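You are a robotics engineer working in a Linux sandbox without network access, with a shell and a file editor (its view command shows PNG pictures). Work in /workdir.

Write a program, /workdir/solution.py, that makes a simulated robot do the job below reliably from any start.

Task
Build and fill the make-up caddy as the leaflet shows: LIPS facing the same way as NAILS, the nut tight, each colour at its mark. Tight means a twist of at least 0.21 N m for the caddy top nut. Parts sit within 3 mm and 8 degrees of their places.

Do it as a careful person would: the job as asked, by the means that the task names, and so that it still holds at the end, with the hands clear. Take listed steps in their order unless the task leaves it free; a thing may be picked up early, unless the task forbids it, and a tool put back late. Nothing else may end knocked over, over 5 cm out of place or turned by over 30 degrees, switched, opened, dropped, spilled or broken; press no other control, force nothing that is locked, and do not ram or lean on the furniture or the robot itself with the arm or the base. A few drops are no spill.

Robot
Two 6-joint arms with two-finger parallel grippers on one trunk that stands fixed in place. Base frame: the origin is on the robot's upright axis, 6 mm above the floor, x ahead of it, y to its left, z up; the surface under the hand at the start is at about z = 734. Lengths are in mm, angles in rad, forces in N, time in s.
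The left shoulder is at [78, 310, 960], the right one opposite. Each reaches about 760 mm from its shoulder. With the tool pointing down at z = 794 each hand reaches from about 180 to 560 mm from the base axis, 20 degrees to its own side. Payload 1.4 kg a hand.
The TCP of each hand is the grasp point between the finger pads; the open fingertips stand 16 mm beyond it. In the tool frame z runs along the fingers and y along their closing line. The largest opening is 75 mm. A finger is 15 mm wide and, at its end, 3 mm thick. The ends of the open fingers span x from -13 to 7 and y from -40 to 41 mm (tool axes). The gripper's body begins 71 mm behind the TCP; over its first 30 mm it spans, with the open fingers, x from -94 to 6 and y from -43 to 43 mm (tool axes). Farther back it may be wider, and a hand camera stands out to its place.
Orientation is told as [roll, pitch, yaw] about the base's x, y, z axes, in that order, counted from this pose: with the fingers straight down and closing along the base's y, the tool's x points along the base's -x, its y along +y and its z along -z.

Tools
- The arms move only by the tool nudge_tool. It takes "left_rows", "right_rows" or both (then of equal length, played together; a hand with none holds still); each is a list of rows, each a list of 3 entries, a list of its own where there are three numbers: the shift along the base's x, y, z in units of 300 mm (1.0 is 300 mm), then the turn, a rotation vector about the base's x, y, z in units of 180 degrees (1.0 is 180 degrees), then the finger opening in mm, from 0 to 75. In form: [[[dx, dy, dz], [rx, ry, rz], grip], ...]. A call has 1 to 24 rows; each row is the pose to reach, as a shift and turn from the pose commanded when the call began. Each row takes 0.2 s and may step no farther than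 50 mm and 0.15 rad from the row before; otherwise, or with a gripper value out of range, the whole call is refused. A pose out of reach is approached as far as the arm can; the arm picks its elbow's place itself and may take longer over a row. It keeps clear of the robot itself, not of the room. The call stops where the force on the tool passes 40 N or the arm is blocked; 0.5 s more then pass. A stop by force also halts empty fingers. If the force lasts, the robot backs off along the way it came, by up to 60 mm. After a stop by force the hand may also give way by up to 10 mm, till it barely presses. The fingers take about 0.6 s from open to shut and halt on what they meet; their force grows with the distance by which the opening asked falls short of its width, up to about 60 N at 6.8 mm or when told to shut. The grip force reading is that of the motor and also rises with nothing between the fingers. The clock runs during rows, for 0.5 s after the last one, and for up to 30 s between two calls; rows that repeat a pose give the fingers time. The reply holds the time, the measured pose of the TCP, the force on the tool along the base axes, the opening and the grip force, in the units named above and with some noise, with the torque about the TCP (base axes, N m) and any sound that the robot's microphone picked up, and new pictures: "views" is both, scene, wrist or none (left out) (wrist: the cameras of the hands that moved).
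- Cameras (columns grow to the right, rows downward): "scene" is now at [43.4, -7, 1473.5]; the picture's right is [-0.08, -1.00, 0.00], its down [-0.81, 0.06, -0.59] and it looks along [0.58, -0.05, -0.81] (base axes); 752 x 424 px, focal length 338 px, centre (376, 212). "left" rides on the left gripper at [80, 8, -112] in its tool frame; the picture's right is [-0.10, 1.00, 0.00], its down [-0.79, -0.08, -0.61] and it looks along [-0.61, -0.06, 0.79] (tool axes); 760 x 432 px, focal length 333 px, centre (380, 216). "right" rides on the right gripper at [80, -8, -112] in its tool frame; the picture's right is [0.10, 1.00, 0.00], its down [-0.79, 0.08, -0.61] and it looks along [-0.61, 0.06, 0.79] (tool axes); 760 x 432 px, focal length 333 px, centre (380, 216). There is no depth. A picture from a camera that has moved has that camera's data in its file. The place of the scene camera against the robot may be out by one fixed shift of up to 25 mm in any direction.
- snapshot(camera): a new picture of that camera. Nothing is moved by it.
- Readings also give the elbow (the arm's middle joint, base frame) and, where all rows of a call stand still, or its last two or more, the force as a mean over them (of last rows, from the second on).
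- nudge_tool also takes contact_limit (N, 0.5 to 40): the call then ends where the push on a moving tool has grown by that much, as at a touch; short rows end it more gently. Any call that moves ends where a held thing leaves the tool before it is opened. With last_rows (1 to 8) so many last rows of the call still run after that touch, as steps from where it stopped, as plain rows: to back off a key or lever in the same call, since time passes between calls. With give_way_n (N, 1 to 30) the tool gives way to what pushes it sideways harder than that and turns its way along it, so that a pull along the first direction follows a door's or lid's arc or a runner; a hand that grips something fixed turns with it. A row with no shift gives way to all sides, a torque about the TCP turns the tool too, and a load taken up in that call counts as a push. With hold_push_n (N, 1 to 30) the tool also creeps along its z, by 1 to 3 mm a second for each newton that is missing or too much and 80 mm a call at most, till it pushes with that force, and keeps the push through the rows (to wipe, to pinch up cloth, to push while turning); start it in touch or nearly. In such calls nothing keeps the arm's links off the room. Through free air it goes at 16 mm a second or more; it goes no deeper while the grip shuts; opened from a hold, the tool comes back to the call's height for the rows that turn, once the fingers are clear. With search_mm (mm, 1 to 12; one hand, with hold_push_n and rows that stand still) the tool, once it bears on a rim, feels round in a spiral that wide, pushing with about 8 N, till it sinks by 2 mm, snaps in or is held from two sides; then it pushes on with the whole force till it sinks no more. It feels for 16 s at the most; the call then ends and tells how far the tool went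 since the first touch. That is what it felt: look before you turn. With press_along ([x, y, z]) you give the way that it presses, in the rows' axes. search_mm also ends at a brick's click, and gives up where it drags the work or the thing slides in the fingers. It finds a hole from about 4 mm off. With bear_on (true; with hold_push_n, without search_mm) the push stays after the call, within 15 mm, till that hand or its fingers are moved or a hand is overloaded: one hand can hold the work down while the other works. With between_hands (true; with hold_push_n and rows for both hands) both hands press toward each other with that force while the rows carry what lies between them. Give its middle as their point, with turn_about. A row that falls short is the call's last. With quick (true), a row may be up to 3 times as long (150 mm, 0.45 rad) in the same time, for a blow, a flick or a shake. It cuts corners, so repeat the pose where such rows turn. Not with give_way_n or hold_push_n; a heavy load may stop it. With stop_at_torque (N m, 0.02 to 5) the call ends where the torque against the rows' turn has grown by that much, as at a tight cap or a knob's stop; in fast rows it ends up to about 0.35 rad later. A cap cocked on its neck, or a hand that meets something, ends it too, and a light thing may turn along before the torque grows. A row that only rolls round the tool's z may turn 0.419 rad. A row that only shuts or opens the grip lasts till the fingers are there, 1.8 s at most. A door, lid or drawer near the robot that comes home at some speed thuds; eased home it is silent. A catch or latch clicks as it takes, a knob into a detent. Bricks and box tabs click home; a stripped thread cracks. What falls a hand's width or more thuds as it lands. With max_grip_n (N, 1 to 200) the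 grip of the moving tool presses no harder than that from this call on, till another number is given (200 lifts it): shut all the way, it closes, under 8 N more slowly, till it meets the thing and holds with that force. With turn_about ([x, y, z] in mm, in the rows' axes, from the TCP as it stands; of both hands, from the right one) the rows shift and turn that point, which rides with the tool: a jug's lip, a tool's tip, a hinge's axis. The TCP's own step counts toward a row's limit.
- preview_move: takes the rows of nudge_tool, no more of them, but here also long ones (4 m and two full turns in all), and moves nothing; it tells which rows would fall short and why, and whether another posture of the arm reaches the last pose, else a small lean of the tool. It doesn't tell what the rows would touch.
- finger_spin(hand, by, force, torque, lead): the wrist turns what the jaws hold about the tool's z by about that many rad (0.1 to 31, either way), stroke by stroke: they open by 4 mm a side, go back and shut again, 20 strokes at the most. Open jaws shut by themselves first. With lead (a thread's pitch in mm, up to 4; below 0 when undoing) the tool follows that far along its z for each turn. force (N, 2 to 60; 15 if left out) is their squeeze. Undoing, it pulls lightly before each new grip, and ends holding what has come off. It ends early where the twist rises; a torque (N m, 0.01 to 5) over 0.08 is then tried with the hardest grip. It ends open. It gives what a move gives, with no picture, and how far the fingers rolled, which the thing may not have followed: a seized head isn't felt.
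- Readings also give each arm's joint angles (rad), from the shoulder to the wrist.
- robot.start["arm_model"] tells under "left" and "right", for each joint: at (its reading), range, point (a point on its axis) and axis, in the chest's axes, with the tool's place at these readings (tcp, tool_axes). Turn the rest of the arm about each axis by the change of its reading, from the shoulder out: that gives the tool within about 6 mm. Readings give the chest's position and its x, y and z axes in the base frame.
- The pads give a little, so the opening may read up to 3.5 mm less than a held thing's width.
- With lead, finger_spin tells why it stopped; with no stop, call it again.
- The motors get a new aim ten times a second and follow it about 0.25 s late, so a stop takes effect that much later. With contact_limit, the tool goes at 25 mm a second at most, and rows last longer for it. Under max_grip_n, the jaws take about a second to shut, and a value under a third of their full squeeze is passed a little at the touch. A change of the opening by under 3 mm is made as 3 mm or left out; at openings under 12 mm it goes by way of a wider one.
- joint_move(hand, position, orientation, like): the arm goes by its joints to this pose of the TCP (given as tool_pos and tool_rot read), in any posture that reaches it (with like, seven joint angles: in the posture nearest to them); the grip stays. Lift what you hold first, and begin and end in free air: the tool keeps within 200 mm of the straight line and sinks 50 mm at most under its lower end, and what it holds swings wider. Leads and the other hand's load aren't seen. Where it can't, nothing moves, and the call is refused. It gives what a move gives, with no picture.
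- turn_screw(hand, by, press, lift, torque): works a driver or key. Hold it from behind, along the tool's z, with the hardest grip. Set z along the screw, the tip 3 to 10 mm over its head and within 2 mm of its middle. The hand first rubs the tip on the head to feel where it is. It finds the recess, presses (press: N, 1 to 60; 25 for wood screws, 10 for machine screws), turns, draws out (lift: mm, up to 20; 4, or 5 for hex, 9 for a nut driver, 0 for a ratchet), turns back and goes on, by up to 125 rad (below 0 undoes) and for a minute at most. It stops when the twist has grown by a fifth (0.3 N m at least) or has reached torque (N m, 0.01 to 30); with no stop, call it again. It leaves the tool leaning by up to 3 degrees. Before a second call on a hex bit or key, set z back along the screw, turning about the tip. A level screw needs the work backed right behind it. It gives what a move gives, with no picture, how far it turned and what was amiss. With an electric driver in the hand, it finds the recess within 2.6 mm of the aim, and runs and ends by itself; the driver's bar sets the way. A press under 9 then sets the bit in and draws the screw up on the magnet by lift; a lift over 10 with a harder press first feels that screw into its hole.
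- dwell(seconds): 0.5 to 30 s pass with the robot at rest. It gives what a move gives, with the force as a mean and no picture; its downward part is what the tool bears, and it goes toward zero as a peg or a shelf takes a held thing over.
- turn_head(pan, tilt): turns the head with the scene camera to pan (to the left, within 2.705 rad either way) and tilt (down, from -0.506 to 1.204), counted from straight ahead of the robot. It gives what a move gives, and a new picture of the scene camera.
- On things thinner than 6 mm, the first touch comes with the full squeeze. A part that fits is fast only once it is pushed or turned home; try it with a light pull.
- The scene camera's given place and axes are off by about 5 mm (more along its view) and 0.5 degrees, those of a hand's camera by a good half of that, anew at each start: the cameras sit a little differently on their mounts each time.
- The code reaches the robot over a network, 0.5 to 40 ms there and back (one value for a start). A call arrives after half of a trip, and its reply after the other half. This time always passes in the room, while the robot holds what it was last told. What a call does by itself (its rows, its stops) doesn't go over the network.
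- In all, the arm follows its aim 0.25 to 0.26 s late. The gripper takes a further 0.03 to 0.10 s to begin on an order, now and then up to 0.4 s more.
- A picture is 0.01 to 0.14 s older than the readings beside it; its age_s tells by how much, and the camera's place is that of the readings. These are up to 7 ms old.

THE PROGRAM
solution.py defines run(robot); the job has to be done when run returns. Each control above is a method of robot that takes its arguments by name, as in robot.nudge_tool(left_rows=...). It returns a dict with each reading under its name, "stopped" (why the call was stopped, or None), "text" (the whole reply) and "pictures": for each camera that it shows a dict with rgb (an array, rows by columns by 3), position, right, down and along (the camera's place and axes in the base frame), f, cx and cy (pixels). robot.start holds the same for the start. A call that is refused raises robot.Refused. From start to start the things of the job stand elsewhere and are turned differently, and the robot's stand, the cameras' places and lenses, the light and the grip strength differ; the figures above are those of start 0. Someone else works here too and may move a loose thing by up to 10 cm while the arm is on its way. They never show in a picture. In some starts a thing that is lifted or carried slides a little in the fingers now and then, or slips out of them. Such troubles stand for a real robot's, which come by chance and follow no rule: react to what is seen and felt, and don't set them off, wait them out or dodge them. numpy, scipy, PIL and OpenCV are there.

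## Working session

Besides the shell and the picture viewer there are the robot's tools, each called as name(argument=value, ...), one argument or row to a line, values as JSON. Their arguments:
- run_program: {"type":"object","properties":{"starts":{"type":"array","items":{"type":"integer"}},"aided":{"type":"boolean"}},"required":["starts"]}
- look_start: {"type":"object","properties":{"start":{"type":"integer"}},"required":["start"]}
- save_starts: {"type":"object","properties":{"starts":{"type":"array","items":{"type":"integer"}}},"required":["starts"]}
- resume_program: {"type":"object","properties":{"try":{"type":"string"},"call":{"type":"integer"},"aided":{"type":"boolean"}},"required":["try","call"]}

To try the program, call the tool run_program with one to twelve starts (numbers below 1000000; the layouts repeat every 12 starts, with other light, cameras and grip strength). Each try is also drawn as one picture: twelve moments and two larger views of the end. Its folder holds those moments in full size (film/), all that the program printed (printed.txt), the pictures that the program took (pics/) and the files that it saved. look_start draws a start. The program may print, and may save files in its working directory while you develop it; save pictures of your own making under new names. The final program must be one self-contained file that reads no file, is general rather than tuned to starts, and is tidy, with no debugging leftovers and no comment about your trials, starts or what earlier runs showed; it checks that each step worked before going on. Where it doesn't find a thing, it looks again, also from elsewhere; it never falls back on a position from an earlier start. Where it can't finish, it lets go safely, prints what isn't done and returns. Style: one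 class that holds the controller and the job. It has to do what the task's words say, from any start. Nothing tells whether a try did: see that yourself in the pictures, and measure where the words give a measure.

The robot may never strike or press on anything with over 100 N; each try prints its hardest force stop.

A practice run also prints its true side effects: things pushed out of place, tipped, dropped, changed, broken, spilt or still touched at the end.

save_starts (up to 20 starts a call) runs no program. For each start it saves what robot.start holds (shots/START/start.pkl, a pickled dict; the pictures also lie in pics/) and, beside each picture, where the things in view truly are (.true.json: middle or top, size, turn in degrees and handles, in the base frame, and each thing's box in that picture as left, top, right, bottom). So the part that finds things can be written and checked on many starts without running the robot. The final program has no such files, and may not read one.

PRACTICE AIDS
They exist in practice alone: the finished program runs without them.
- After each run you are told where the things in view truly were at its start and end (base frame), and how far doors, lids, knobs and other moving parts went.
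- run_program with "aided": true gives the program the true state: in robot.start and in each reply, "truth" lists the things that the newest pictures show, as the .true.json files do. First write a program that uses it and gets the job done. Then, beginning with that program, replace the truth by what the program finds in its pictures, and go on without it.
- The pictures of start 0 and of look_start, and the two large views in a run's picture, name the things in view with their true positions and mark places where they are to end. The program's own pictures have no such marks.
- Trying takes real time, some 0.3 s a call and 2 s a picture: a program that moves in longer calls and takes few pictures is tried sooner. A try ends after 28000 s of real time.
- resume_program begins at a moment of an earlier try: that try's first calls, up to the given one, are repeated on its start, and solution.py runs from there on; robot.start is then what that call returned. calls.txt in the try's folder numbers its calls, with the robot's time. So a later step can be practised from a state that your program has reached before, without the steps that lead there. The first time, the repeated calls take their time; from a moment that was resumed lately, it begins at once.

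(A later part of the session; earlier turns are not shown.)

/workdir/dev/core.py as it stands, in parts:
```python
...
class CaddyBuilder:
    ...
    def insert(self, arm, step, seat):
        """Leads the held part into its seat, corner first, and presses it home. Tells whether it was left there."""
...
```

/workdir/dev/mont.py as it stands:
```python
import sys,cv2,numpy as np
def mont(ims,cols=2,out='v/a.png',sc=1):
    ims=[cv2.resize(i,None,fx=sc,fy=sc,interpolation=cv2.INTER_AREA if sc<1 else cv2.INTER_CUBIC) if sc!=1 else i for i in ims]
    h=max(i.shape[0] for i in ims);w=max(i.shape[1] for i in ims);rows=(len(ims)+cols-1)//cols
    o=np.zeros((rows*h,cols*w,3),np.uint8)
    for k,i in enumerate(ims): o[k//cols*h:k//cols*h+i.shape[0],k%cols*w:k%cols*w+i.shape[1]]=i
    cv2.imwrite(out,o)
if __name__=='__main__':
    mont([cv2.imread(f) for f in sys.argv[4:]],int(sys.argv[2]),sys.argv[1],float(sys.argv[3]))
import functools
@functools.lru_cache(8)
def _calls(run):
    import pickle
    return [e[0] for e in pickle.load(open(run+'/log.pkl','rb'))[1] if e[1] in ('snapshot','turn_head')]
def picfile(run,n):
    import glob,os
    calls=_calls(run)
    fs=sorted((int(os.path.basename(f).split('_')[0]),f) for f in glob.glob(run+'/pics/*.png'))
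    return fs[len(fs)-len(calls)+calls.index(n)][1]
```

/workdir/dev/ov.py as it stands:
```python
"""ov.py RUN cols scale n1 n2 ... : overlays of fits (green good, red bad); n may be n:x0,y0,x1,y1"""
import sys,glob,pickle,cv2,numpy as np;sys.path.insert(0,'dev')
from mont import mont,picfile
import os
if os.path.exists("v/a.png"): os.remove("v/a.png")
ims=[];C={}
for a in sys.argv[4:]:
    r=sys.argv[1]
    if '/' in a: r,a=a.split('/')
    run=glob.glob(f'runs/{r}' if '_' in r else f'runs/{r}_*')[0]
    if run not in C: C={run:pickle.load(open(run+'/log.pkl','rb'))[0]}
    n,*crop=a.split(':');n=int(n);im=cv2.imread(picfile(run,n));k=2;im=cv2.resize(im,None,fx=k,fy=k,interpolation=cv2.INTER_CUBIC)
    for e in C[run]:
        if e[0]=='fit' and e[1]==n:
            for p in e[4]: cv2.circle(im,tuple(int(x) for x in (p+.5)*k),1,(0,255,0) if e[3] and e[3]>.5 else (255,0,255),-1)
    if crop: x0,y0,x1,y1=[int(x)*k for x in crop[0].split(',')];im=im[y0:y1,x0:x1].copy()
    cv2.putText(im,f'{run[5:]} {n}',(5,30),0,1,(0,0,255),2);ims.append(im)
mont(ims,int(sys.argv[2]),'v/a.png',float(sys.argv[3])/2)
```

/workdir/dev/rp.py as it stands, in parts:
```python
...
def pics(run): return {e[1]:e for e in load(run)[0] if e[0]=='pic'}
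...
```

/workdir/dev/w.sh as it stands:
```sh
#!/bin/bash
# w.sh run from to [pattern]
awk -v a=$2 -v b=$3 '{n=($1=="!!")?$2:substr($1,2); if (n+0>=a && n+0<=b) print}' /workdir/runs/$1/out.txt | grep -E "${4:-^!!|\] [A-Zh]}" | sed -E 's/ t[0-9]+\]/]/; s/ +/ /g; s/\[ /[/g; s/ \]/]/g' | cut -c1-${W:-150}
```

```bash
cd /workdir; dev/w.sh 035_start98 719 722 'SITS|green'; python3 dev/ov.py 035_start98 2 1.3 718 719; python3 - <<'E'
import sys; sys.path.insert(0,'/workdir/dev')
from rp import *
P=pics('035_start98')
for n in sorted(P):
    if 705<n<900:
        for t in P[n][5] or []:
            if 'green' in t.get('name',''):
                print(n,{k:v for k,v in t.items() if k not in('box','name','size')})
E
```

```text
[719] . l green varnish q0.69 e0.72 p0.97 sh0.75 s2.6 d1.9 r2.8 
[719] SITS green varnish True 0.69 [0. 0.1 -0.] [0.2 2.8 0.1]
706 {'centre': [407.0, -22.0, 839.0], 'yaw': -67.0, 'tilt': 10, 'foot_top_z': [798.0, 879.0]}
707 {'centre': [407.0, -22.0, 839.0], 'yaw': -67.0, 'tilt': 10, 'foot_top_z': [799.0, 879.0]}
711 {'centre': [412.0, -21.0, 802.0], 'yaw': -67.0, 'tilt': 10, 'foot_top_z': [762.0, 842.0]}
718 {'centre': [419.0, -34.0, 778.0], 'yaw': -67.0, 'tilt': 38, 'foot_top_z': [739.0, 816.0]}
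719 {'centre': [419.0, -34.0, 778.0], 'yaw': -67.0, 'tilt': 38, 'foot_top_z': [739.0, 816.0]}
723 {'centre': [419.0, -34.0, 778.0], 'yaw': -67.0, 'tilt': 38, 'foot_top_z': [739.0, 816.0]}
725 {'centre': [419.0, -34.0, 778.0], 'yaw': -67.0, 'tilt': 38, 'foot_top_z': [739.0, 816.0]}
727 {'centre': [419.0, -34.0, 778.0], 'yaw': -67.0, 'tilt': 38, 'foot_top_z': [739.0, 816.0]}
731 {'centre': [419.0, -34.0, 778.0], 'yaw': -67.0, 'tilt': 38, 'foot_top_z': [739.0, 816.0]}
733 {'centre': [419.0, -34.0, 778.0], 'yaw': -67.0, 'tilt': 38, 'foot_top_z': [739.0, 816.0]}
734 {'centre': [419.0, -34.0, 778.0], 'yaw': -67.0, 'tilt': 38, 'foot_top_z': [739.0, 816.0]}
738 {'centre': [419.0, -34.0, 778.0], 'yaw': -67.0, 'tilt': 38, 'foot_top_z': [739.0, 816.0]}
739 {'centre': [419.0, -34.0, 778.0], 'yaw': -67.0, 'tilt': 38, 'foot_top_z': [739.0, 816.0]}
742 {'centre': [419.0, -34.0, 778.0], 'yaw': -67.0, 'tilt': 38, 'foot_top_z': [739.0, 816.0]}
743 {'centre': [419.0, -34.0, 778.0], 'yaw': -67.0, 'tilt': 38, 'foot_top_z': [739.0, 816.0]}
751 {'centre': [419.0, -35.0, 776.0], 'yaw': -67.0, 'tilt': 43, 'foot_top_z': [739.0, 814.0]}
754 {'centre': [419.0, -35.0, 776.0], 'yaw': -67.0, 'tilt': 43, 'foot_top_z': [739.0, 814.0]}
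758 {'centre': [419.0, -35.0, 776.0], 'yaw': -67.0, 'tilt': 43, 'foot_top_z': [739.0, 814.0]}
760 {'centre': [419.0, -35.0, 776.0], 'yaw': -67.0, 'tilt': 43, 'foot_top_z': [739.0, 814.0]}
763 {'centre': [419.0, -35.0, 776.0], 'yaw': -67.0, 'tilt': 43, 'foot_top_z': [739.0, 814.0]}
765 {'centre': [419.0, -35.0, 776.0], 'yaw': -67.0, 'tilt': 43, 'foot_top_z': [739.0, 814.0]}
766 {'centre': [419.0, -35.0, 776.0], 'yaw': -67.0, 'tilt': 43, 'foot_top_z': [739.0, 814.0]}
775 {'centre': [419.0, -35.0, 776.0], 'yaw': -67.0, 'tilt': 43, 'foot_top_z': [739.0, 814.0]}
777 {'centre': [419.0, -35.0, 776.0], 'yaw': -67.0, 'tilt': 43, 'foot_top_z': [739.0, 814.0]}
779 {'centre': [419.0, -35.0, 776.0], 'yaw': -67.0, 'tilt': 43, 'foot_top_z': [739.0, 814.0]}
781 {'centre': [419.0, -35.0, 776.0], 'yaw': -67.0, 'tilt': 43, 'foot_top_z': [739.0, 814.0]}
783 {'centre': [419.0, -35.0, 776.0], 'yaw': -67.0, 'tilt': 43, 'foot_top_z': [739.0, 814.0]}
785 {'centre': [419.0, -35.0, 776.0], 'yaw': -67.0, 'tilt': 43, 'foot_top_z': [739.0, 814.0]}
788 {'centre': [419.0, -35.0, 776.0], 'yaw': -67.0, 'tilt': 43, 'foot_top_z': [739.0, 814.0]}
790 {'centre': [419.0, -35.0, 776.0], 'yaw': -67.0, 'tilt': 43, 'foot_top_z': [739.0, 814.0]}
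792 {'centre': [419.0, -35.0, 776.0], 'yaw': -67.0, 'tilt': 43, 'foot_top_z': [739.0, 814.0]}
795 {'centre': [419.0, -35.0, 776.0], 'yaw': -67.0, 'tilt': 43, 'foot_top_z': [739.0, 814.0]}
797 {'centre': [419.0, -35.0, 776.0], 'yaw': -67.0, 'tilt': 43, 'foot_top_z': [739.0, 814.0]}
800 {'centre': [419.0, -35.0, 776.0], 'yaw': -67.0, 'tilt': 43, 'foot_top_z': [739.0, 814.0]}
807 {'centre': [419.0, -35.0, 776.0], 'yaw': -67.0, 'tilt': 43, 'foot_top_z': [739.0, 814.0]}
809 {'centre': [419.0, -35.0, 776.0], 'yaw': -67.0, 'tilt': 43, 'foot_top_z': [739.0, 814.0]}
812 {'centre': [419.0, -35.0, 776.0], 'yaw': -67.0, 'tilt': 43, 'foot_top_z': [739.0, 814.0]}
816 {'centre': [419.0, -35.0, 776.0], 'yaw': -67.0, 'tilt': 43, 'foot_top_z': [739.0, 814.0]}
819 {'centre': [419.0, -35.0, 776.0], 'yaw': -67.0, 'tilt': 43, 'foot_top_z': [739.0, 814.0]}
823 {'centre': [419.0, -35.0, 776.0], 'yaw': -67.0, 'tilt': 43, 'foot_top_z': [739.0, 814.0]}
827 {'centre': [419.0, -35.0, 776.0], 'yaw': -67.0, 'tilt': 43, 'foot_top_z': [739.0, 814.0]}
829 {'centre': [419.0, -35.0, 776.0], 'yaw': -67.0, 'tilt': 43, 'foot_top_z': [739.0, 814.0]}
832 {'centre': [419.0, -35.0, 776.0], 'yaw': -67.0, 'tilt': 43, 'foot_top_z': [739.0, 814.0]}
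835 {'centre': [419.0, -35.0, 776.0], 'yaw': -67.0, 'tilt': 43, 'foot_top_z': [739.0, 814.0]}
836 {'centre': [419.0, -35.0, 776.0], 'yaw': -67.0, 'tilt': 43, 'foot_top_z': [739.0, 814.0]}
838 {'centre': [419.0, -35.0, 776.0], 'yaw': -67.0, 'tilt': 43, 'foot_top_z': [739.0, 814.0]}
840 {'centre': [419.0, -36.0, 776.0], 'yaw': -67.0, 'tilt': 45, 'foot_top_z': [739.0, 813.0]}
845 {'centre': [419.0, -36.0, 776.0], 'yaw': -67.0, 'tilt': 45, 'foot_top_z': [739.0, 813.0]}
851 {'centre': [419.0, -36.0, 776.0], 'yaw': -67.0, 'tilt': 45, 'foot_top_z': [739.0, 812.0]}
857 {'centre': [419.0, -36.0, 776.0], 'yaw': -67.0, 'tilt': 46, 'foot_top_z': [739.0, 812.0]}
863 {'centre': [419.0, -36.0, 776.0], 'yaw': -67.0, 'tilt': 46, 'foot_top_z': [739.0, 812.0]}
869 {'centre': [419.0, -36.0, 773.0], 'yaw': -67.0, 'tilt': 55, 'foot_top_z': [739.0, 807.0]}
875 {'centre': [419.0, -36.0, 773.0], 'yaw': -67.0, 'tilt': 55, 'foot_top_z': [739.0, 807.0]}
881 {'centre': [419.0, -36.0, 773.0], 'yaw': -67.0, 'tilt': 55, 'foot_top_z': [739.0, 806.0]}
887 {'centre': [419.0, -36.0, 773.0], 'yaw': -67.0, 'tilt': 55, 'foot_top_z': [739.0, 806.0]}
894 {'centre': [419.0, -36.0, 773.0], 'yaw': -67.0, 'tilt': 55, 'foot_top_z': [739.0, 806.0]}
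```

View /workdir/v/a.png

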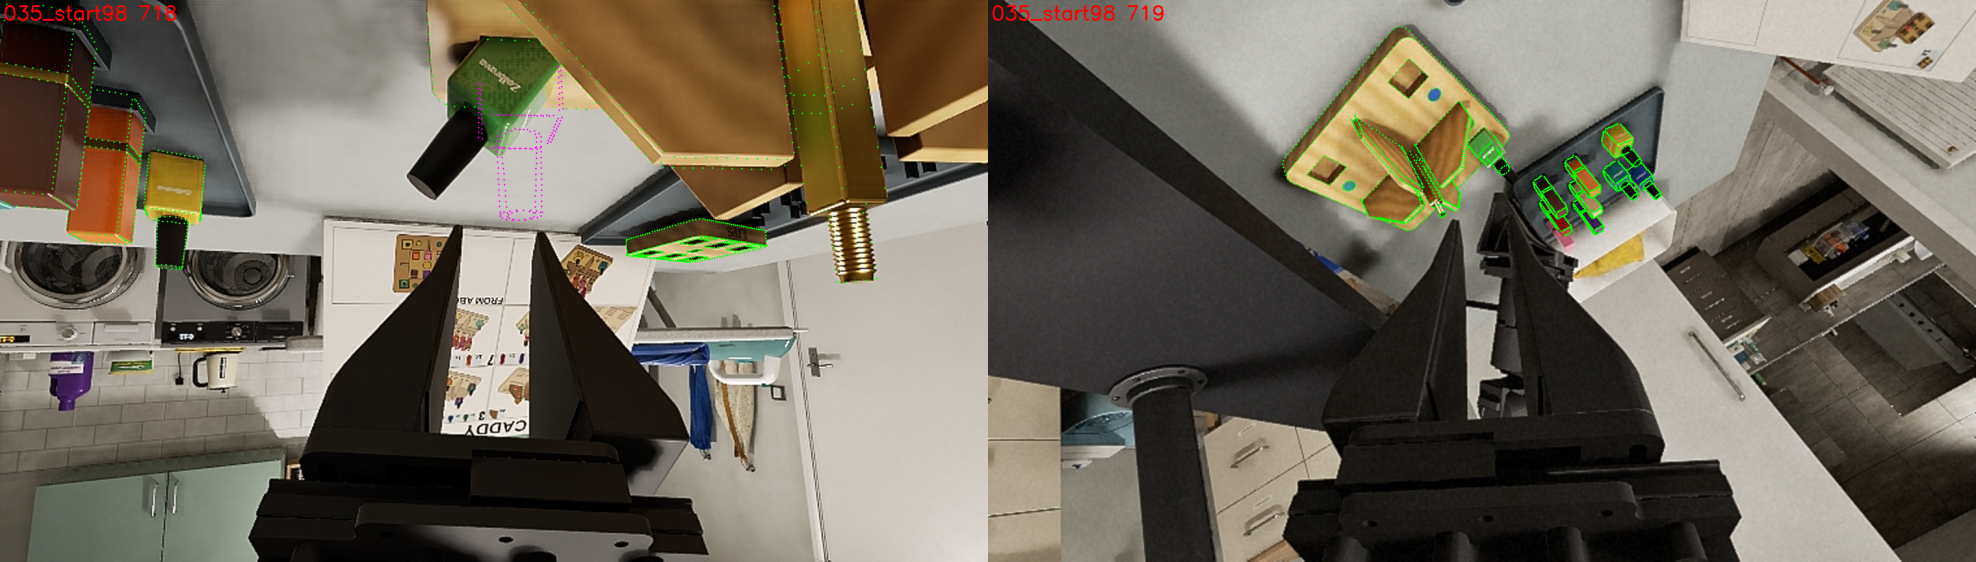

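```bash
cd /workdir; grep -h "SITS.*True" runs/03[12]_*/out.txt runs/028_*/out.txt | sed -E 's/.*SITS (.*) True ([0-9.]+).*/\2 \1/' | awk '{k=$NF; q=$1; n[k]++; if(q<0.8) lo[k]=lo[k]" "q} END{for(k in n) print k, n[k], lo[k]}'; sed -n 1,330p dev/src/p4.py
```

```text
varnish 93  0.67 0.66 0.54 0.77 0.77 0.78 0.76 0.72 0.76 0.61 0.73 0.79 0.79 0.76 0.76 0.63 0.78 0.79 0.79 0.73 0.75 0.68 0.69 0.72 0.76 0.73 0.78 0.77 0.76 0.73 0.77 0.79 0.76 0.75 0.67 0.65 0.71 0.78 0.71 0.71 0.77 0.78 0.72 0.72 0.78 0.75 0.79 0.79 0.79 0.75 0.76
divider 97  0.79 0.74 0.79 0.65 0.76 0.59 0.68 0.77 0.67
nut 22  0.77 0.74 0.77 0.76
tier 22  0.79 0.74 0.69 0.77 0.77 0.72 0.74
lipstick 132  0.78 0.75 0.74

# ---------------------------------------------------------------- room to move

ROBOT_BOXES = np.array([[-100, 0, 868, 278, 430, 42], [-100, 0, 1200, 220, 200, 350],
                        [60, 300, 940, 65, 50, 45], [60, -300, 940, 65, 50, 45]], float)
TABLE_BOX = np.array([[500, 0, -500, 2000, 2000, 500]], float)
SWING_RADIUS = 550.0
AWKWARD = 5.5  # how much dearer than the best pick a way of handling may be before a better one is prepared


def gather_boxes(groups):
    """Joins groups (pose, boxes [centre, half size] in its frame) for box_distance."""
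    axes, centres, halves = [], [], []
    for pose, boxes in groups:
        axes += [pose[:3, :3]] * len(boxes)
        centres.append(boxes[:, :3] + pose[:3, 3] @ pose[:3, :3])
        halves.append(boxes[:, 3:])
    return np.array(axes), np.vstack(centres), np.vstack(halves)


def box_distance(boxes, pose, balls, enough=40.0):
    """The least distance between boxes and balls in the frame of pose; below 0 they overlap."""
    axes, centres, halves = boxes
    points = apply(pose, balls[:, :3])
    middle = points.mean(0)
    extent = (norm(points - middle, axis=1) + balls[:, 3]).max()
    near = (np.abs(middle @ axes - centres) - halves).max(1) < extent + enough
    if not near.any():
        return enough
    out = np.abs(axes[near].transpose(0, 2, 1) @ points.T - centres[near, :, None]) - halves[near, :, None]
    distance = norm(np.maximum(out, 0), axis=1) + np.minimum(out.max(1), 0) - balls[:, 3]
    return min(enough, float(distance.min()))


def fences(tray, side):
    """Boxes that stand for whatever is behind a tray and on its outer side."""
    axes = shift(*tray[:3, 3]) @ turn(Z, wrap(yaw_of(tray), QUARTER))
    return axes, np.array([[410, 0, 0, 200, 500, 300], [0, 250 * side, 0, 135, 100, 116]], float)


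def shape_balls(shape):
    return np.c_[shape.coarse.points, shape.coarse.bevel]


class CaddyBuilder:
    """Holds what is known of the room and the robot, drives the arms and does the job."""

    def __init__(self, robot):
        self.robot = robot
        self.frames, self.covariance = [], np.zeros((0, 0))
        self.table = self.add_frame("table", None, shift(z=738), [0, 0, 10, 0, 0, 0])
        self.scene = self.add_frame("scene", None, IDENTITY, np.zeros(6))
        self.arms = [self.add_arm(name) for name in SIDES]
        self.things, self.fences, self.steps = [], [], []
        self.base, = self.add_things("base", base_shape(), ["wood"])
        self.trays = self.add_things("tray", tray_shape(), ["tray"] * 2)
        self.tier, = self.add_things("tier", tier_shape(), ["wood"])
        self.dividers = self.add_things("divider", divider_shape(), ["wood"] * 4)
        self.nut, = self.add_things("nut", nut_shape(), ["brass"])
        self.varnishes = self.add_things("varnish", varnish_shape(), VARNISH_POCKETS)
        self.lipsticks = self.add_things("lipstick", lipstick_shape(), ["lipstick"] * 6)

    # ------------------------------------------------------------ the estimate

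    def add_frame(self, name, parent, pose, sigma, **more):
        """A pose against a parent frame, whose error is a part of the filter's state."""
        count = len(self.covariance)
        self.covariance = block_diag(self.covariance, spread(sigma)) if count else spread(sigma)
        self.frames.append(Record(index=slice(count, count + 6), name=name, parent=parent, pose=pose,
                                  arm=None, **more))
        return self.frames[-1]

    def add_arm(self, name):
        side, start = SIDES[name], self.robot.start
        q, count = read_joints(start, name), len(self.covariance)
        self.covariance = block_diag(self.covariance, spread(JOINT_ERROR))
        arm = Record(index=slice(count, count + 6), name=name, side=side, q=q, command=q, offsets=np.zeros(6),
                     droop=np.zeros(6), gap=start[name + "_finger_gap"], opening=75.0, held=None, grasp=None,
                     twist=0.0, busy=True, adrift=False, rest=side * max(0.0, -q[0]))
        arm.shoulder = self.add_frame("shoulder", None, shoulder_pose(side) @ turn(Y, -0.013),
                                      [9, 3, 2, 0.002, 0.006, 0.001])
        arm.tool = self.add_frame("tool", arm.shoulder, IDENTITY, np.zeros(6))
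        arm.tool.arm = arm
        mount = inverse(shoulder_pose(side) @ arm_chain(side, q)[0]) @ camera_pose(start["pictures"][name])
        arm.camera = self.add_frame(name, arm.tool, mount, [2, 2, 3, 0.003, 0.003, 0.003])
        return arm

    def add_things(self, kind, shape, colours):
        things = [self.add_frame(f"{colour} {kind}" if len(set(colours)) > 1 else kind, self.table, IDENTITY,
                                 np.zeros(6), kind=kind, shape=shape, colour=colour, fit=None, found=False,
                                 known=False, strayed=False, sightings=0, area=None, tints=[], ends=math.inf,
                                 misses=[], duds=[])
                  for colour in colours]
        self.things += things
        return things

    def true_joints(self, arm):
        return arm.q + arm.offsets + arm_sag(arm.side, arm.q) + JOINT_PLAY * np.tanh((arm.q - arm.command) / 0.003)

    def pose(self, frame):
        """Where a frame is thought to be, in the robot's base frame."""
        if frame is None:
            return IDENTITY
        link = arm_chain(frame.arm.side, self.true_joints(frame.arm))[0] if frame.arm else IDENTITY
        return self.pose(frame.parent) @ link @ frame.pose

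    def place_of(self, frame):
        return self.pose(frame)[:3, 3]

    def relative(self, origin, frame):
        return inverse(self.pose(origin)) @ self.pose(frame)

    def on_table(self, pose):
        return shift(*pose[:2, 3], self.place_of(self.table)[Z]) @ turn(Z, yaw_of(pose))

    def riders(self, thing):
        """A thing and all that sits on it."""
        return [thing] + [rider for other in self.things if other.parent is thing for rider in self.riders(other)]

    def placed(self, thing):
        """Whether a thing has been found, and so has what it sits on."""
        return thing.found and (thing.parent not in self.things or self.placed(thing.parent))

    def sensitivity(self, origin, frame):
        """How the state's errors move a frame against another, as a twist in its own axes."""
        slope = np.zeros((6, len(self.covariance)))
        for link, sign in ((frame, 1), (origin, -1)):
            while link is not None:
                slope[:, link.index] += sign * adjoint(self.pose(link))
                if link.arm:
                    jacobian = arm_jacobian(link.arm.side, self.true_joints(link.arm))
                    slope[:, link.arm.index] += sign * adjoint(self.pose(link.parent)) @ jacobian
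                link = link.parent
        return adjoint(inverse(self.pose(frame))) @ slope

    def put(self, frame, parent, pose, covariance):
        """Starts a frame's estimate afresh at a pose in the base frame."""
        frame.parent, frame.pose = parent, inverse(self.pose(parent)) @ pose
        self.forget(frame, covariance)

    def rehang(self, frame, parent):
        """Ties a frame to another parent, keeping what is known of it."""
        change = np.eye(len(self.covariance))
        change[frame.index] = self.sensitivity(parent, frame)
        frame.parent, frame.pose = parent, self.relative(parent, frame)
        self.covariance = change @ self.covariance @ change.T

    def forget(self, part, covariance):
        self.covariance[part.index] = self.covariance[:, part.index] = 0
        self.loosen(part, covariance)

    def loosen(self, part, covariance):
        self.covariance[part.index, part.index] += covariance

    def read(self, reply, moved=None):
        for arm in self.arms:
            if arm.name + "_joint angles" in reply:
                q = read_joints(reply, arm.name)
                travel = np.abs(q - arm.q).max()
                arm.q, arm.gap, arm.twist = q, reply[arm.name + "_finger_gap"], reply[arm.name + "_ft_torque"][Z]
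                if travel > 0.004 or arm is moved:
                    self.loosen(arm, travel * spread(JOINT_ERROR / 25))
                    self.loosen(arm.shoulder, travel * spread([0.3, 0.3, 0.3, 0, 0, 0]))
                    arm.tool.pose = IDENTITY
                    root = adjoint(inverse(arm_chain(arm.side, q)[0])) @ arm_jacobian(arm.side, q) * JOINT_WOBBLE
                    self.forget(arm.tool, root @ root.T + spread([0.25] * 3 + [0.001] * 3))

    # ------------------------------------------------------------ looking

    def blockers(self, view, without):
        into = inverse(self.pose(view.camera))
        return [(into @ self.pose(thing), thing.shape) for thing in self.things
                if self.placed(thing) and thing is not without]

    def expect(self, view, frame, shape):
        """A frame's pose before a camera, the covariance of that pose, and how it depends on the state."""
        pose, slope = self.relative(view.camera, frame), self.sensitivity(view.camera, frame)
        floor = np.repeat([0.1, 0.15 / shape.size], 3)
        if frame in self.dividers and edge_on(frame, pose):
            floor += [3, 0, 3, 0, 0.08, 0]
        return pose, slope @ self.covariance @ slope.T + spread(floor, shift(*shape.centre)), slope

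    def allow_for_slip(self, view, arm):
        """Loosens the estimate of a held thing if the view fits clearly better with a slip in the fingers."""
        thing = arm.held
        (expected, prior, _), blockers = self.expect(view, thing, thing.shape), self.blockers(view, thing)
        if edge_on(thing, expected) or thing.kind not in FLAT_ALONG and view.camera is not arm.camera:
            return
        slip = spread([4.5, 0.2, 4.5, 0.005, 0.17, 0.005], arm.grasp.pose)
        slip += spread([0, 0, 0, 0, 0, 0.3 * (thing in self.varnishes)])
        calm, moved = (fit_shape(view, thing.shape, thing.colour, expected, covariance, blockers)
                       for covariance in (prior, prior + slip))
        if calm and moved and moved.quality > GOOD_FIT and moved.edges > calm.edges + 0.1:
            self.loosen(thing, slip)

    def measure(self, view, frame, shape, colour, blockers, start=None):
        """Fits a frame's shape where it is expected, and corrects the estimate by a good fit."""
        expected, prior, slope = self.expect(view, frame, shape)
        if start is None:
            fit = fit_shape(view, shape, colour, expected, prior, blockers)
        else:
            fit = refine(view, shape, colour, expected, prior, start, blockers)
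        if fit and frame is self.base:
            matches = [spot_match(view, shape, fit.pose @ turn(Z, k * QUARTER), blockers) for k in range(4)]
            fit.quality *= max(matches) < 0.8 or matches[0] > 0.3 or not matches[0]
        if fit and fit.quality > GOOD_FIT:
            stiffness = np.linalg.inv(prior)
            gain = self.covariance @ slope.T @ stiffness
            self.covariance -= gain @ (prior - np.linalg.inv(stiffness + fit.information)) @ gain.T
            self.covariance = (self.covariance + self.covariance.T) / 2
            step = gain @ fit.twist
            for part in self.frames:
                part.pose = part.pose @ from_twist(step[part.index])
            for arm in self.arms:
                arm.offsets = arm.offsets + step[arm.index]
        return fit

    def sees(self, view, thing, start=None):
        """Measures a thing in a view and tells whether it is there."""
        blockers = self.blockers(view, thing)
        gleaming = thing in self.lipsticks and thing.parent is self.tier
        thing.fit = self.measure(view, thing, thing.shape, None if gleaming else thing.colour, blockers, start)
        if not self.in_sight(thing):
            return False
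        if thing.strayed and thing.parent is self.table:
            self.prop_up(thing, self.place_of(view.camera))
        if thing.fit.quality > SURE_FIT + 0.08 * (thing in self.dividers) and self.telling(thing, thing.fit, 0.4):
            thing.sightings += 1
        index, weight = visible_skin(view, thing.shape, thing.fit.pose, blockers)
        sides = view.soft[index][(weight > 0.1) & (np.abs(thing.shape.skin[:, 5]) < 0.5)]
        if len(sides) > 2:
            thing.tints.append(np.median(sides, axis=0) / view.white)
        return True

    def prop_up(self, thing, eye):
        """Moves the estimate of a thing toward the eye if it has sunk into what the thing rests on."""
        balls, sight = shape_balls(thing.shape), eye - self.place_of(thing)
        points = apply(self.pose(thing), balls[:, :3])
        sunk = self.place_of(self.table)[Z] + self.support(thing, points).min() - (points[:, Z] - balls[:, 3]).min()
        if sunk > 0:
            thing.pose = shift(*sight * sunk / max(sight[Z], 50)) @ thing.pose
            self.loosen(thing, spread(sunk * np.array([0.4, 0.4, 0.4, 0.005, 0.005, 0.005])))

    @staticmethod
    def telling(thing, fit, share):
        """Whether enough of a thing shows in a fit to tell it from other edges."""
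        return fit.share > share and not edge_on(thing, fit.pose, 0.12)

    @staticmethod
    def in_sight(thing):
        return bool(thing.fit and thing.fit.quality > GOOD_FIT)

    def should_show(self, view, thing):
        """Whether a view had to show a loose thing well. One that is not yet confirmed is doubted sooner."""
        share = 0.3 if thing.sightings < 2 and thing is not self.base else 0.5
        return (thing.parent is self.table and thing.fit and (thing.fit.share > share or thing.fit.length > 500)
                and unit(self.place_of(view.camera) - self.place_of(thing))[Z] > GRAZING)

    def picture(self, arm=None):
        camera = arm.camera if arm else self.scene
        view = make_view(self.robot.snapshot(camera=camera.name)["pictures"][camera.name])
        view.camera = camera
        for each in self.arms:
            cover_hand(view, self.relative(camera, each.tool), each.gap)
            if each is not arm:
                cover_balls(view, inverse(self.pose(camera)), self.arm_balls(each)[1 if arm else 0:])
        return view

    def support(self, thing, points):
        """The height over the table of what a thing would rest on at these points."""
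        if thing.parent is self.base:
            return np.full(len(points), TIER_SEAT)
        height = np.zeros(len(points))
        floor = RAIL_TOP if thing is self.tier else TRAY_FLOOR
        tops = [(tray, floor) for tray in self.trays] + [(self.base, BASE_TOP)]
        for below, top in tops + [(self.tier, TIER_SEAT + TIER_TOP)] * (self.tier.parent is self.base):
            if below.found and thing.kind not in ("base", "tray"):
                local = apply(inverse(self.pose(below)), points)
                height[(np.abs(local[:, :2]) < below.shape.boxes[:, 3:5].max(0)).all(1)] = top
        if thing is self.tier and self.steps:
            height[norm(points[:, :2] - self.place_of(self.base)[:2], axis=1) < 20] = TIER_SEAT
        return height

    def candidates(self, view, thing, rest, near, radius, depth):
        """Poses of a thing, resting as in rest, that put its middle on a pixel of its colour."""
        shape, camera, table = thing.shape, self.pose(view.camera), self.place_of(self.table)[Z]
        rows, columns = np.nonzero(colour_map(view, thing.colour) > 0.6)
        rays = pixel_rays(view, rows, columns) @ camera[:3, :3].T
        centre = apply(rest, shape.centre)
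        cell, places = shape.size / 16, []
        for height in (0.0, TRAY_FLOOR, RAIL_TOP, BASE_TOP, TIER_SEAT, TIER_SEAT + TIER_TOP):
            distance = (table + height + centre[Z] - camera[Z, 3]) / np.minimum(rays[:, Z], -1e-3)
            points = camera[:3, 3] + rays * distance[:, None]
            points = points[(distance < depth[rows, columns]) & (norm(points[:, :2] - near[:2], axis=1) < radius)
                            & (unit(rays)[:, Z] < -GRAZING) & (self.support(thing, points) == height)]
            places.append(level(np.unique(np.rint(points[:, :2] / cell), axis=0) * cell, table + height))
        period = 2 * math.pi / (shape.turns if abs(rest[Z, Z]) > 0.9 else 1)
        turns = [turn(Z, yaw) @ shift(*-centre[:2]) @ rest for yaw in np.arange(0, period - 0.01, 10 * DEG)]
        places = np.vstack(places)
        poses = np.tile(turns, (len(places), 1, 1))
        poses[:, :3, 3] += places.repeat(len(turns), 0)
        return poses

    def leeway(self, thing):
        """How far a thing's height and lean may differ from those of a plain rest; more once the work has begun."""
        if self.steps:
            return {"tier": (14, 0.22), "base": (8, 0.045), "nut": (4, 0.025)}.get(thing.kind, (8, 0.2))
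        return {"tier": (10, 0.15), "base": (8, 0.015), "tray": (3, 0.015)}.get(thing.kind, (2, 0.025))

    def suspicion(self, thing, centre):
        """What speaks against a place for a thing: a twin there, false finds, the leaflet behind the trays."""
        if any(norm(centre - apply(self.pose(twin), twin.shape.centre)) < thing.shape.size / 5
               for twin in self.things if twin.found and twin.kind == thing.kind and twin is not thing):
            return 1.0
        left, right = map(self.place_of, self.trays)
        behind = (thing.kind in LOW_GRIPS and np.cross(centre - right, unit(left - right))[Z] > 110
                  and not self.support(thing, centre[None])[0])
        return 0.2 * behind + 0.04 * sum(norm(centre - place) < thing.shape.size / 3 for place in thing.duds)

    def best_match(self, view, thing, area, others):
        """The best fit of a thing within an area that keeps out of the boxes of others."""
        shape, camera, (near, radius) = thing.shape, self.pose(view.camera), area
        into, blockers = inverse(camera), self.blockers(view, thing)
        depth = depth_map(view, blockers)
        core = np.r_[shape.centre, 0][None] if shape.spots or self.steps else shape_balls(shape)
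        load = [(self.relative(thing, rider), rider.shape) for rider in self.riders(thing)[1:]]
        rise, lean = self.leeway(thing)
        scale = max(2.0, shape.size * view.f / norm(near - camera[:3, 3]) / 28)
        matches = []
        for attitude in attitudes(thing.kind) if self.steps else [IDENTITY]:
```

```bash
cd /workdir; sed -n 330,605p dev/src/p4.py
```

```text
        for attitude in attitudes(thing.kind) if self.steps else [IDENTITY]:
            poses = self.candidates(view, thing, resting(shape, attitude), near, radius, depth)
            if len(poses):
                poses = poses[np.argsort(-rate_poses(view, shape, thing.colour, into @ poses, scale, depth))[:1500]]
            for _ in range(8 if shape.size > 150 else 5):
                if not len(poses):
                    break
                pose = poses[0]
                poses = poses[(norm(poses[:, :3, 3] - pose[:3, 3], axis=1) > shape.size / 8)
                              | ((poses[:, :3, :3] * pose[:3, :3]).sum((1, 2)) < 2.8)]
                axes = inverse(pose) @ shift(*apply(pose, shape.centre))
                prior = spread([shape.size / 25 + rise / 2] * 2 + [rise, lean, lean, 0.1], axes)
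                hiding = blockers + [(into @ pose @ at, rider) for at, rider in load]
                fit = fit_shape(view, shape, thing.colour, into @ pose, prior, hiding, depth)
                if (fit and self.telling(thing, fit, 0.3)
                        and box_distance(others, camera @ fit.pose, core) > (-30 if shape.spots else -5)):
                    fit.quality -= max(0.0, borrowed(view, shape, fit.pose, blockers) - 0.15)
                    fit.quality -= self.suspicion(thing, apply(camera @ fit.pose, shape.centre))
                    matches.append(Record(fit=fit, pose=pose, blockers=hiding))
        return max(matches, key=lambda match: match.fit.quality + 0.2 * match.fit.share, default=None)

    def hunt(self, view, thing, bar=SURE_FIT):
        """Searches a view for a thing and takes it into the estimate. A covered base is found by its tier."""
        marker = self.tier if self.tier.parent is thing else thing
        shape, mount = marker.shape, self.relative(thing, marker)
        others = self.obstacles(without=self.riders(thing) + self.trays)
        match = self.best_match(view, marker, thing.area, others)
        thing.fit = match and match.fit
        if not match or match.fit.quality < bar:
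            return False
        facing = IDENTITY
        if shape.spots:
            ahead, back = (spot_match(view, shape, match.fit.pose @ turn(Z, angle), match.blockers)
                           for angle in (0, math.pi))
            habit = 0.6 * math.cos(yaw_of(match.pose) - yaw_of(self.pose(marker))) if thing.known else 0.0
            if max(ahead, back) < 0.55 and abs(ahead - back + habit) < 0.5:
                return False
            facing = turn(Z, math.pi * (ahead - back + habit < 0))
        pose = match.pose @ facing @ inverse(mount)
        pose = self.on_table(pose) if thing is self.base else pose
        axes = inverse(pose) @ shift(*apply(pose, thing.shape.centre))
        rise, lean = (6, 0.03) if thing in self.trays else (0.4, 0.6 / thing.shape.size)
        upset = thing is not self.base or tilt_of(self.pose(view.camera) @ match.fit.pose) > 2 * DEG
        if thing is self.tier or self.steps and upset:
            rise, lean = self.leeway(thing)
        self.put(thing, self.table, pose, spread([60, 60, rise, lean, lean, 0.5], axes))
        thing.sightings, thing.tints, thing.found = 0, [], True
        thing.strayed = bool(self.steps) and thing.kind in LOW_GRIPS
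        if self.steps and thing.kind in ("lipstick", "nut"):
            thing.ends = 0.0 if has_fallen(pose) else 15.0
        thing.found = self.sees(view, marker, match.fit.pose @ facing)
        thing.known |= thing.found
        return thing.found

    def check_ends(self, view, thing):
        """Turns the estimate of a part end over end once the views so far speak for that."""
        flip, blockers = turn_about(thing.shape.centre, [math.pi, 0, 0]), self.blockers(view, thing)
        kept, flipped = (end_evidence(view, thing, thing.fit.pose @ way, blockers) for way in (IDENTITY, flip))
        thing.ends += kept - flipped
        if thing.ends < 0:
            thing.ends, thing.sightings = -thing.ends, 1
            self.put(thing, self.table, self.pose(thing) @ flip,
                     spread([4, 4, 4, 0.06, 0.06, 0.02], shift(*thing.shape.centre)))

    def doubt(self, thing):
        """Gives up the place of a thing that a view had to show, unless its edges there still speak for it."""
        if thing.sightings < 2 and thing is not self.base:
            thing.found = thing.known = thing.fit.edges > 0.78 and thing.fit.surprise < 3
        elif not (self.tier.parent is thing and self.in_sight(self.tier)):
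            thing.found = thing.fit.quality > 0.4 or thing.fit.edges > 0.52
        if thing.strayed and not thing.found:
            thing.duds.append(apply(self.pose(thing), thing.shape.centre))

    def observe(self, view):
        """Measures all that a hand's camera shows, and searches the view for what is missing."""
        arm, shown = view.camera.parent.arm, []
        self.loosen(self.tier, spread([0, 0, 0, 0, 0, 0.03 * (self.tier.parent is self.base)]))
        for thing in self.things:
            thing.fit = None
            if self.placed(thing) and thing.kind != "tray":
                line = outline(view, thing.shape, self.relative(view.camera, thing), self.blockers(view, thing))
                if line.share > 0.3 or line.length > 250:
                    shown.append((line.length, thing))
        shown = [thing for _, thing in sorted(shown, key=lambda entry: -entry[0])]
        for each in self.arms:
            if each.held:
                self.allow_for_slip(view, each)
        missed = [thing for thing in shown if not self.sees(view, thing)]
        if missed and all(thing in missed for thing in shown if thing is not arm.held):
            self.loosen(arm.tool, 9 * self.covariance[arm.tool.index, arm.tool.index])
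        for thing in missed:
            if self.should_show(view, thing):
                play = 7 if thing is self.base else 2
                self.loosen(thing, spread([play, play, 0.2, 0.005, 0.005, 1.5 * play / thing.shape.size]))
            if not self.sees(view, thing) and self.should_show(view, thing):
                self.doubt(thing)
        for bar in (0.82, SURE_FIT):
            absent = []
            for thing in self.things:
                hopeful = bar > SURE_FIT or self.in_sight(thing) or not thing.fit
                if thing.area and not thing.found and hopeful and thing.name not in absent:
                    absent += [] if self.hunt(view, thing, bar) else [thing.name]
        for thing in self.things:
            if thing.ends < 60 and thing.found and thing.parent is self.table and self.in_sight(thing):
                self.check_ends(view, thing)

    def look(self, arm):
        self.observe(self.picture(arm))

    def calibrate_camera(self, arm):
        """Finds the hand camera's true place on the hand from the outline of the fingers."""
        for gap in (75, 30, 52):
            self.grip(arm, gap)
            view = self.picture(arm)
            view.covered[3:-3, 3:-3] = 0
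            self.measure(view, arm.tool, finger_shape(arm.gap, arm.camera.pose[Y, 3]), None, [])

    # ------------------------------------------------------------ moving

    def solve(self, arm, pose, margin=0.03):
        """The command that brings the tool truly to a pose, or None."""
        q = arm_joints(arm.side, inverse(arm.shoulder.pose) @ pose)
        if q is None:
            return None
        q = q - arm.offsets + arm.droop
        if (q < JOINT_RANGE[0] + margin).any() or (q > JOINT_RANGE[1] - margin).any():
            return None
        return q - arm_sag(arm.side, q)

    def tool_at(self, arm, command):
        q = command - arm.droop
        return arm.shoulder.pose @ arm_chain(arm.side, q + arm.offsets + arm_sag(arm.side, q))[0]

    def leaned(self, arm, pose, pivot=None, margin=0.1, most=70):
        """The pose, tipped about pivot toward or away from the shoulder till it is in reach, or None."""
        pivot = pose[:3, 3] if pivot is None else pivot
        axes = shift(*pivot) @ turn(Z, self.heading(arm, pivot))
        local = inverse(axes) @ pose
        for angle in sorted(np.arange(-min(most, 30), most + 1, 1.5), key=abs):
            tipped = axes @ turn(Y, -angle * DEG) @ local
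            if self.solve(arm, tipped, margin) is not None:
                return tipped
        return None

    def play(self, arm, commands, **options):
        """Plays one row for each joint command. Tells whether all ran; a stop resets the commands of both arms."""
        for first in range(0, len(commands), 24):
            batch, start = commands[first:first + 24], arm_chain(arm.side, arm.command)[0]
            poses = [arm_chain(arm.side, q)[0] for q in batch]
            rows = [[((pose[:3, 3] - start[:3, 3]) / 300).tolist(),
                     (to_twist(pose @ inverse(start))[3:] / math.pi).tolist(), arm.opening] for pose in poses]
            reply = self.robot.nudge_tool(**{arm.name + "_rows": rows}, **options)
            arm.command = batch[-1]
            self.read(reply, arm)
            if reply["stopped"] or any("out of reach" in key for key in reply):
                for each in self.arms if reply["stopped"] else [arm]:
                    each.command, each.adrift = each.q, True
                return False
        return True

    def restate(self, arm):
        """Commands an arm outright to stay where it is, if a call that was cut short has left its command unsure."""
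        if arm.adrift:
            command = np.clip(arm.q + arm.droop, *JOINT_RANGE)
            pose = shoulder_pose(arm.side) @ arm_chain(arm.side, command)[0] @ DOWN
            angles = Rotation.from_matrix(pose[:3, :3]).as_euler("xyz")
            with suppress(self.robot.Refused):
                self.read(self.robot.joint_move(hand=arm.name, position=pose[:3, 3].tolist(),
                                                orientation=angles.tolist(), like=np.insert(command, 2, 0).tolist()))
                arm.command, arm.adrift = command, False

    def ramp(self, arm, start, end, step):
        """Joint commands from start to end, at most step mm (or as many fifths of a degree) apart."""
        count = 1
        while True:
            commands = np.linspace(start, end, count + 1)
            poses = [arm_chain(arm.side, q)[0] for q in commands]
            twists = np.array([to_twist(inverse(a) @ b) for a, b in zip(poses, poses[1:])])
            worst = max(norm(twists[:, :3], axis=1).max(), 300 * norm(twists[:, 3:], axis=1).max()) / step
            if worst <= 1:
                return list(commands[1:])
            count = max(count + 1, int(count * worst))

    def grip(self, arm, opening):
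        arm.opening = float(min(opening, 75))
        self.play(arm, [arm.command] * 3)

    def obstacles(self, arm=None, without=(), extra=()):
        """Boxes round all that is known; for an arm, round the other arm too."""
        groups = [(IDENTITY, ROBOT_BOXES), (self.pose(self.table), TABLE_BOX), *self.fences, *extra]
        groups += [(self.pose(thing), thing.shape.boxes) for thing in self.things
                   if thing.known and not thing.parent.arm and thing not in without]
        if arm:
            balls = self.arm_balls(self.other(arm))
            groups.append((IDENTITY, np.c_[balls, balls[:, 3], balls[:, 3]]))
        return gather_boxes(groups)

    def other(self, arm):
        return self.arms[arm is self.arms[0]]

    def arm_balls(self, arm):
        """A whole arm, roughly, as balls in the base frame."""
        tool, joints, _ = arm_chain(arm.side, self.true_joints(arm))
        hand = np.array([[0, 0, -10, 42], [-42, 0, -75, 62], [-44, 0, -130, 48], [75, 0, -125, 36]])
        links = np.vstack([np.linspace(a, b, 6) for a, b in zip(joints[1:3], joints[2:4])] + [joints[4]])
        points = apply(arm.shoulder.pose, np.vstack([apply(tool, hand[:, :3]), links]))
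        return np.c_[points, np.r_[hand[:, 3], np.full(len(links), 48)]]

    def load_balls(self, arm):
        balls = hand_balls(arm.side, round(max(arm.gap, arm.opening)))
        if arm.held:
            load = shape_balls(arm.held.shape)
            balls = np.vstack([balls, np.c_[apply(arm.held.pose, load[:, :3]), load[:, 3]]])
        return balls

    def way_out(self, arm, pose, height, swinging):
        """Commands that lead from a pose up to a height and, ahead of a swing, in from the back of the table."""
        outward, rise = pose[:2, 3] - arm.shoulder.pose[:2, 3], max(0.0, height - pose[Z, 3])
        moves = [shift(z=rise)] if rise > 5 else []
        if swinging and norm(outward) > SWING_RADIUS + 10:
            moves.append(shift(*SWING_RADIUS * unit(outward) - outward, rise))
        vias = [self.leaned(arm, move @ pose) for move in moves]
        return [self.solve(arm, via) for via in vias if via is not None]

    def travel(self, arm, pose, step=40.0):
        """Goes to a pose by the lowest way that keeps clear of everything."""
        self.restate(arm)
        boxes, balls = self.obstacles(arm), self.load_balls(arm)
        start, (goal,) = self.tool_at(arm, arm.command), self.commands_for(arm, [pose])
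        ends = [(end[:2, 3], box_distance(boxes, end, balls, 27) - 2) for end in (start, pose)]
        low, best = min(start[Z, 3], pose[Z, 3]), None
        for height in low + np.array([0, 40, 80, 120, 160, 210, 270]):
            out, back = (self.way_out(arm, end, height, abs(goal[0] - arm.command[0]) > 0.15) for end in (start, pose))
            corners = [arm.command, *out, *back[::-1], goal]
            lack = 0.0
            for a, b in zip(corners, corners[1:]):
                for q in self.ramp(arm, a, b, 20):
                    at = self.tool_at(arm, q)
                    wanted = min(np.interp(norm(at[:2, 3] - place), [0, 150], [room, 25]) for place, room in ends)
                    lack = math.hypot(lack, max(0.0, wanted - box_distance(boxes, at, balls)))
            if best is None or lack < best[0] - 1:
                best = lack, corners
            if lack < 1:
                break
        commands = []
        for a, b in zip(best[1], best[1][1:]):
            commands += self.ramp(arm, a, b, step) + [b]
        return self.play(arm, commands)

    def heading(self, arm, point):
        x, y, _ = point - arm.shoulder.pose[:3, 3]
        return math.atan2(y, x)

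    def park(self, arm):
        """Folds an arm up, its camera toward the base. It stays over the table, where the room is known."""
        target = self.place_of(self.base) + 60 * UP
        outward = min(arm.side * arm.rest, arm.side * self.heading(arm, target) + 1.25)
        wrists = product(np.linspace(0.9, 1.4, 4), np.linspace(0.9, 2.24, 9), np.linspace(-1.8, 1.8, 13))
        poses = [self.tool_at(arm, np.r_[-outward, FOLDED, wrist]) for wrist in wrists]
        sights = np.array([unit(apply(inverse(pose @ arm.camera.pose), target)) for pose in poses])
        self.travel(arm, poses[np.argmax(sights @ PAST_FINGERS - 0.06 * np.array(poses)[:, Z, Z])])

    def engage(self, arm):
        """Clears the work area of the other arm."""
        if self.other(arm).busy:
            self.park(self.other(arm))
        arm.busy, self.other(arm).busy = True, False

    def point_at(self, arm, point, distance, yaw=0.0, tilt=0.0):
        """Puts a point into the free part of a hand's view (yaw counts from the arm's heading), if it can."""
        pose = pointing(point, self.heading(arm, point) + yaw, tilt) @ shift(0.4 * distance - 35, 0, -distance)
        pose = self.leaned(arm, pose, point)
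        if pose is not None and box_distance(self.obstacles(arm), pose, self.load_balls(arm)) > 25:
            return self.travel(arm, pose)
        return False
```

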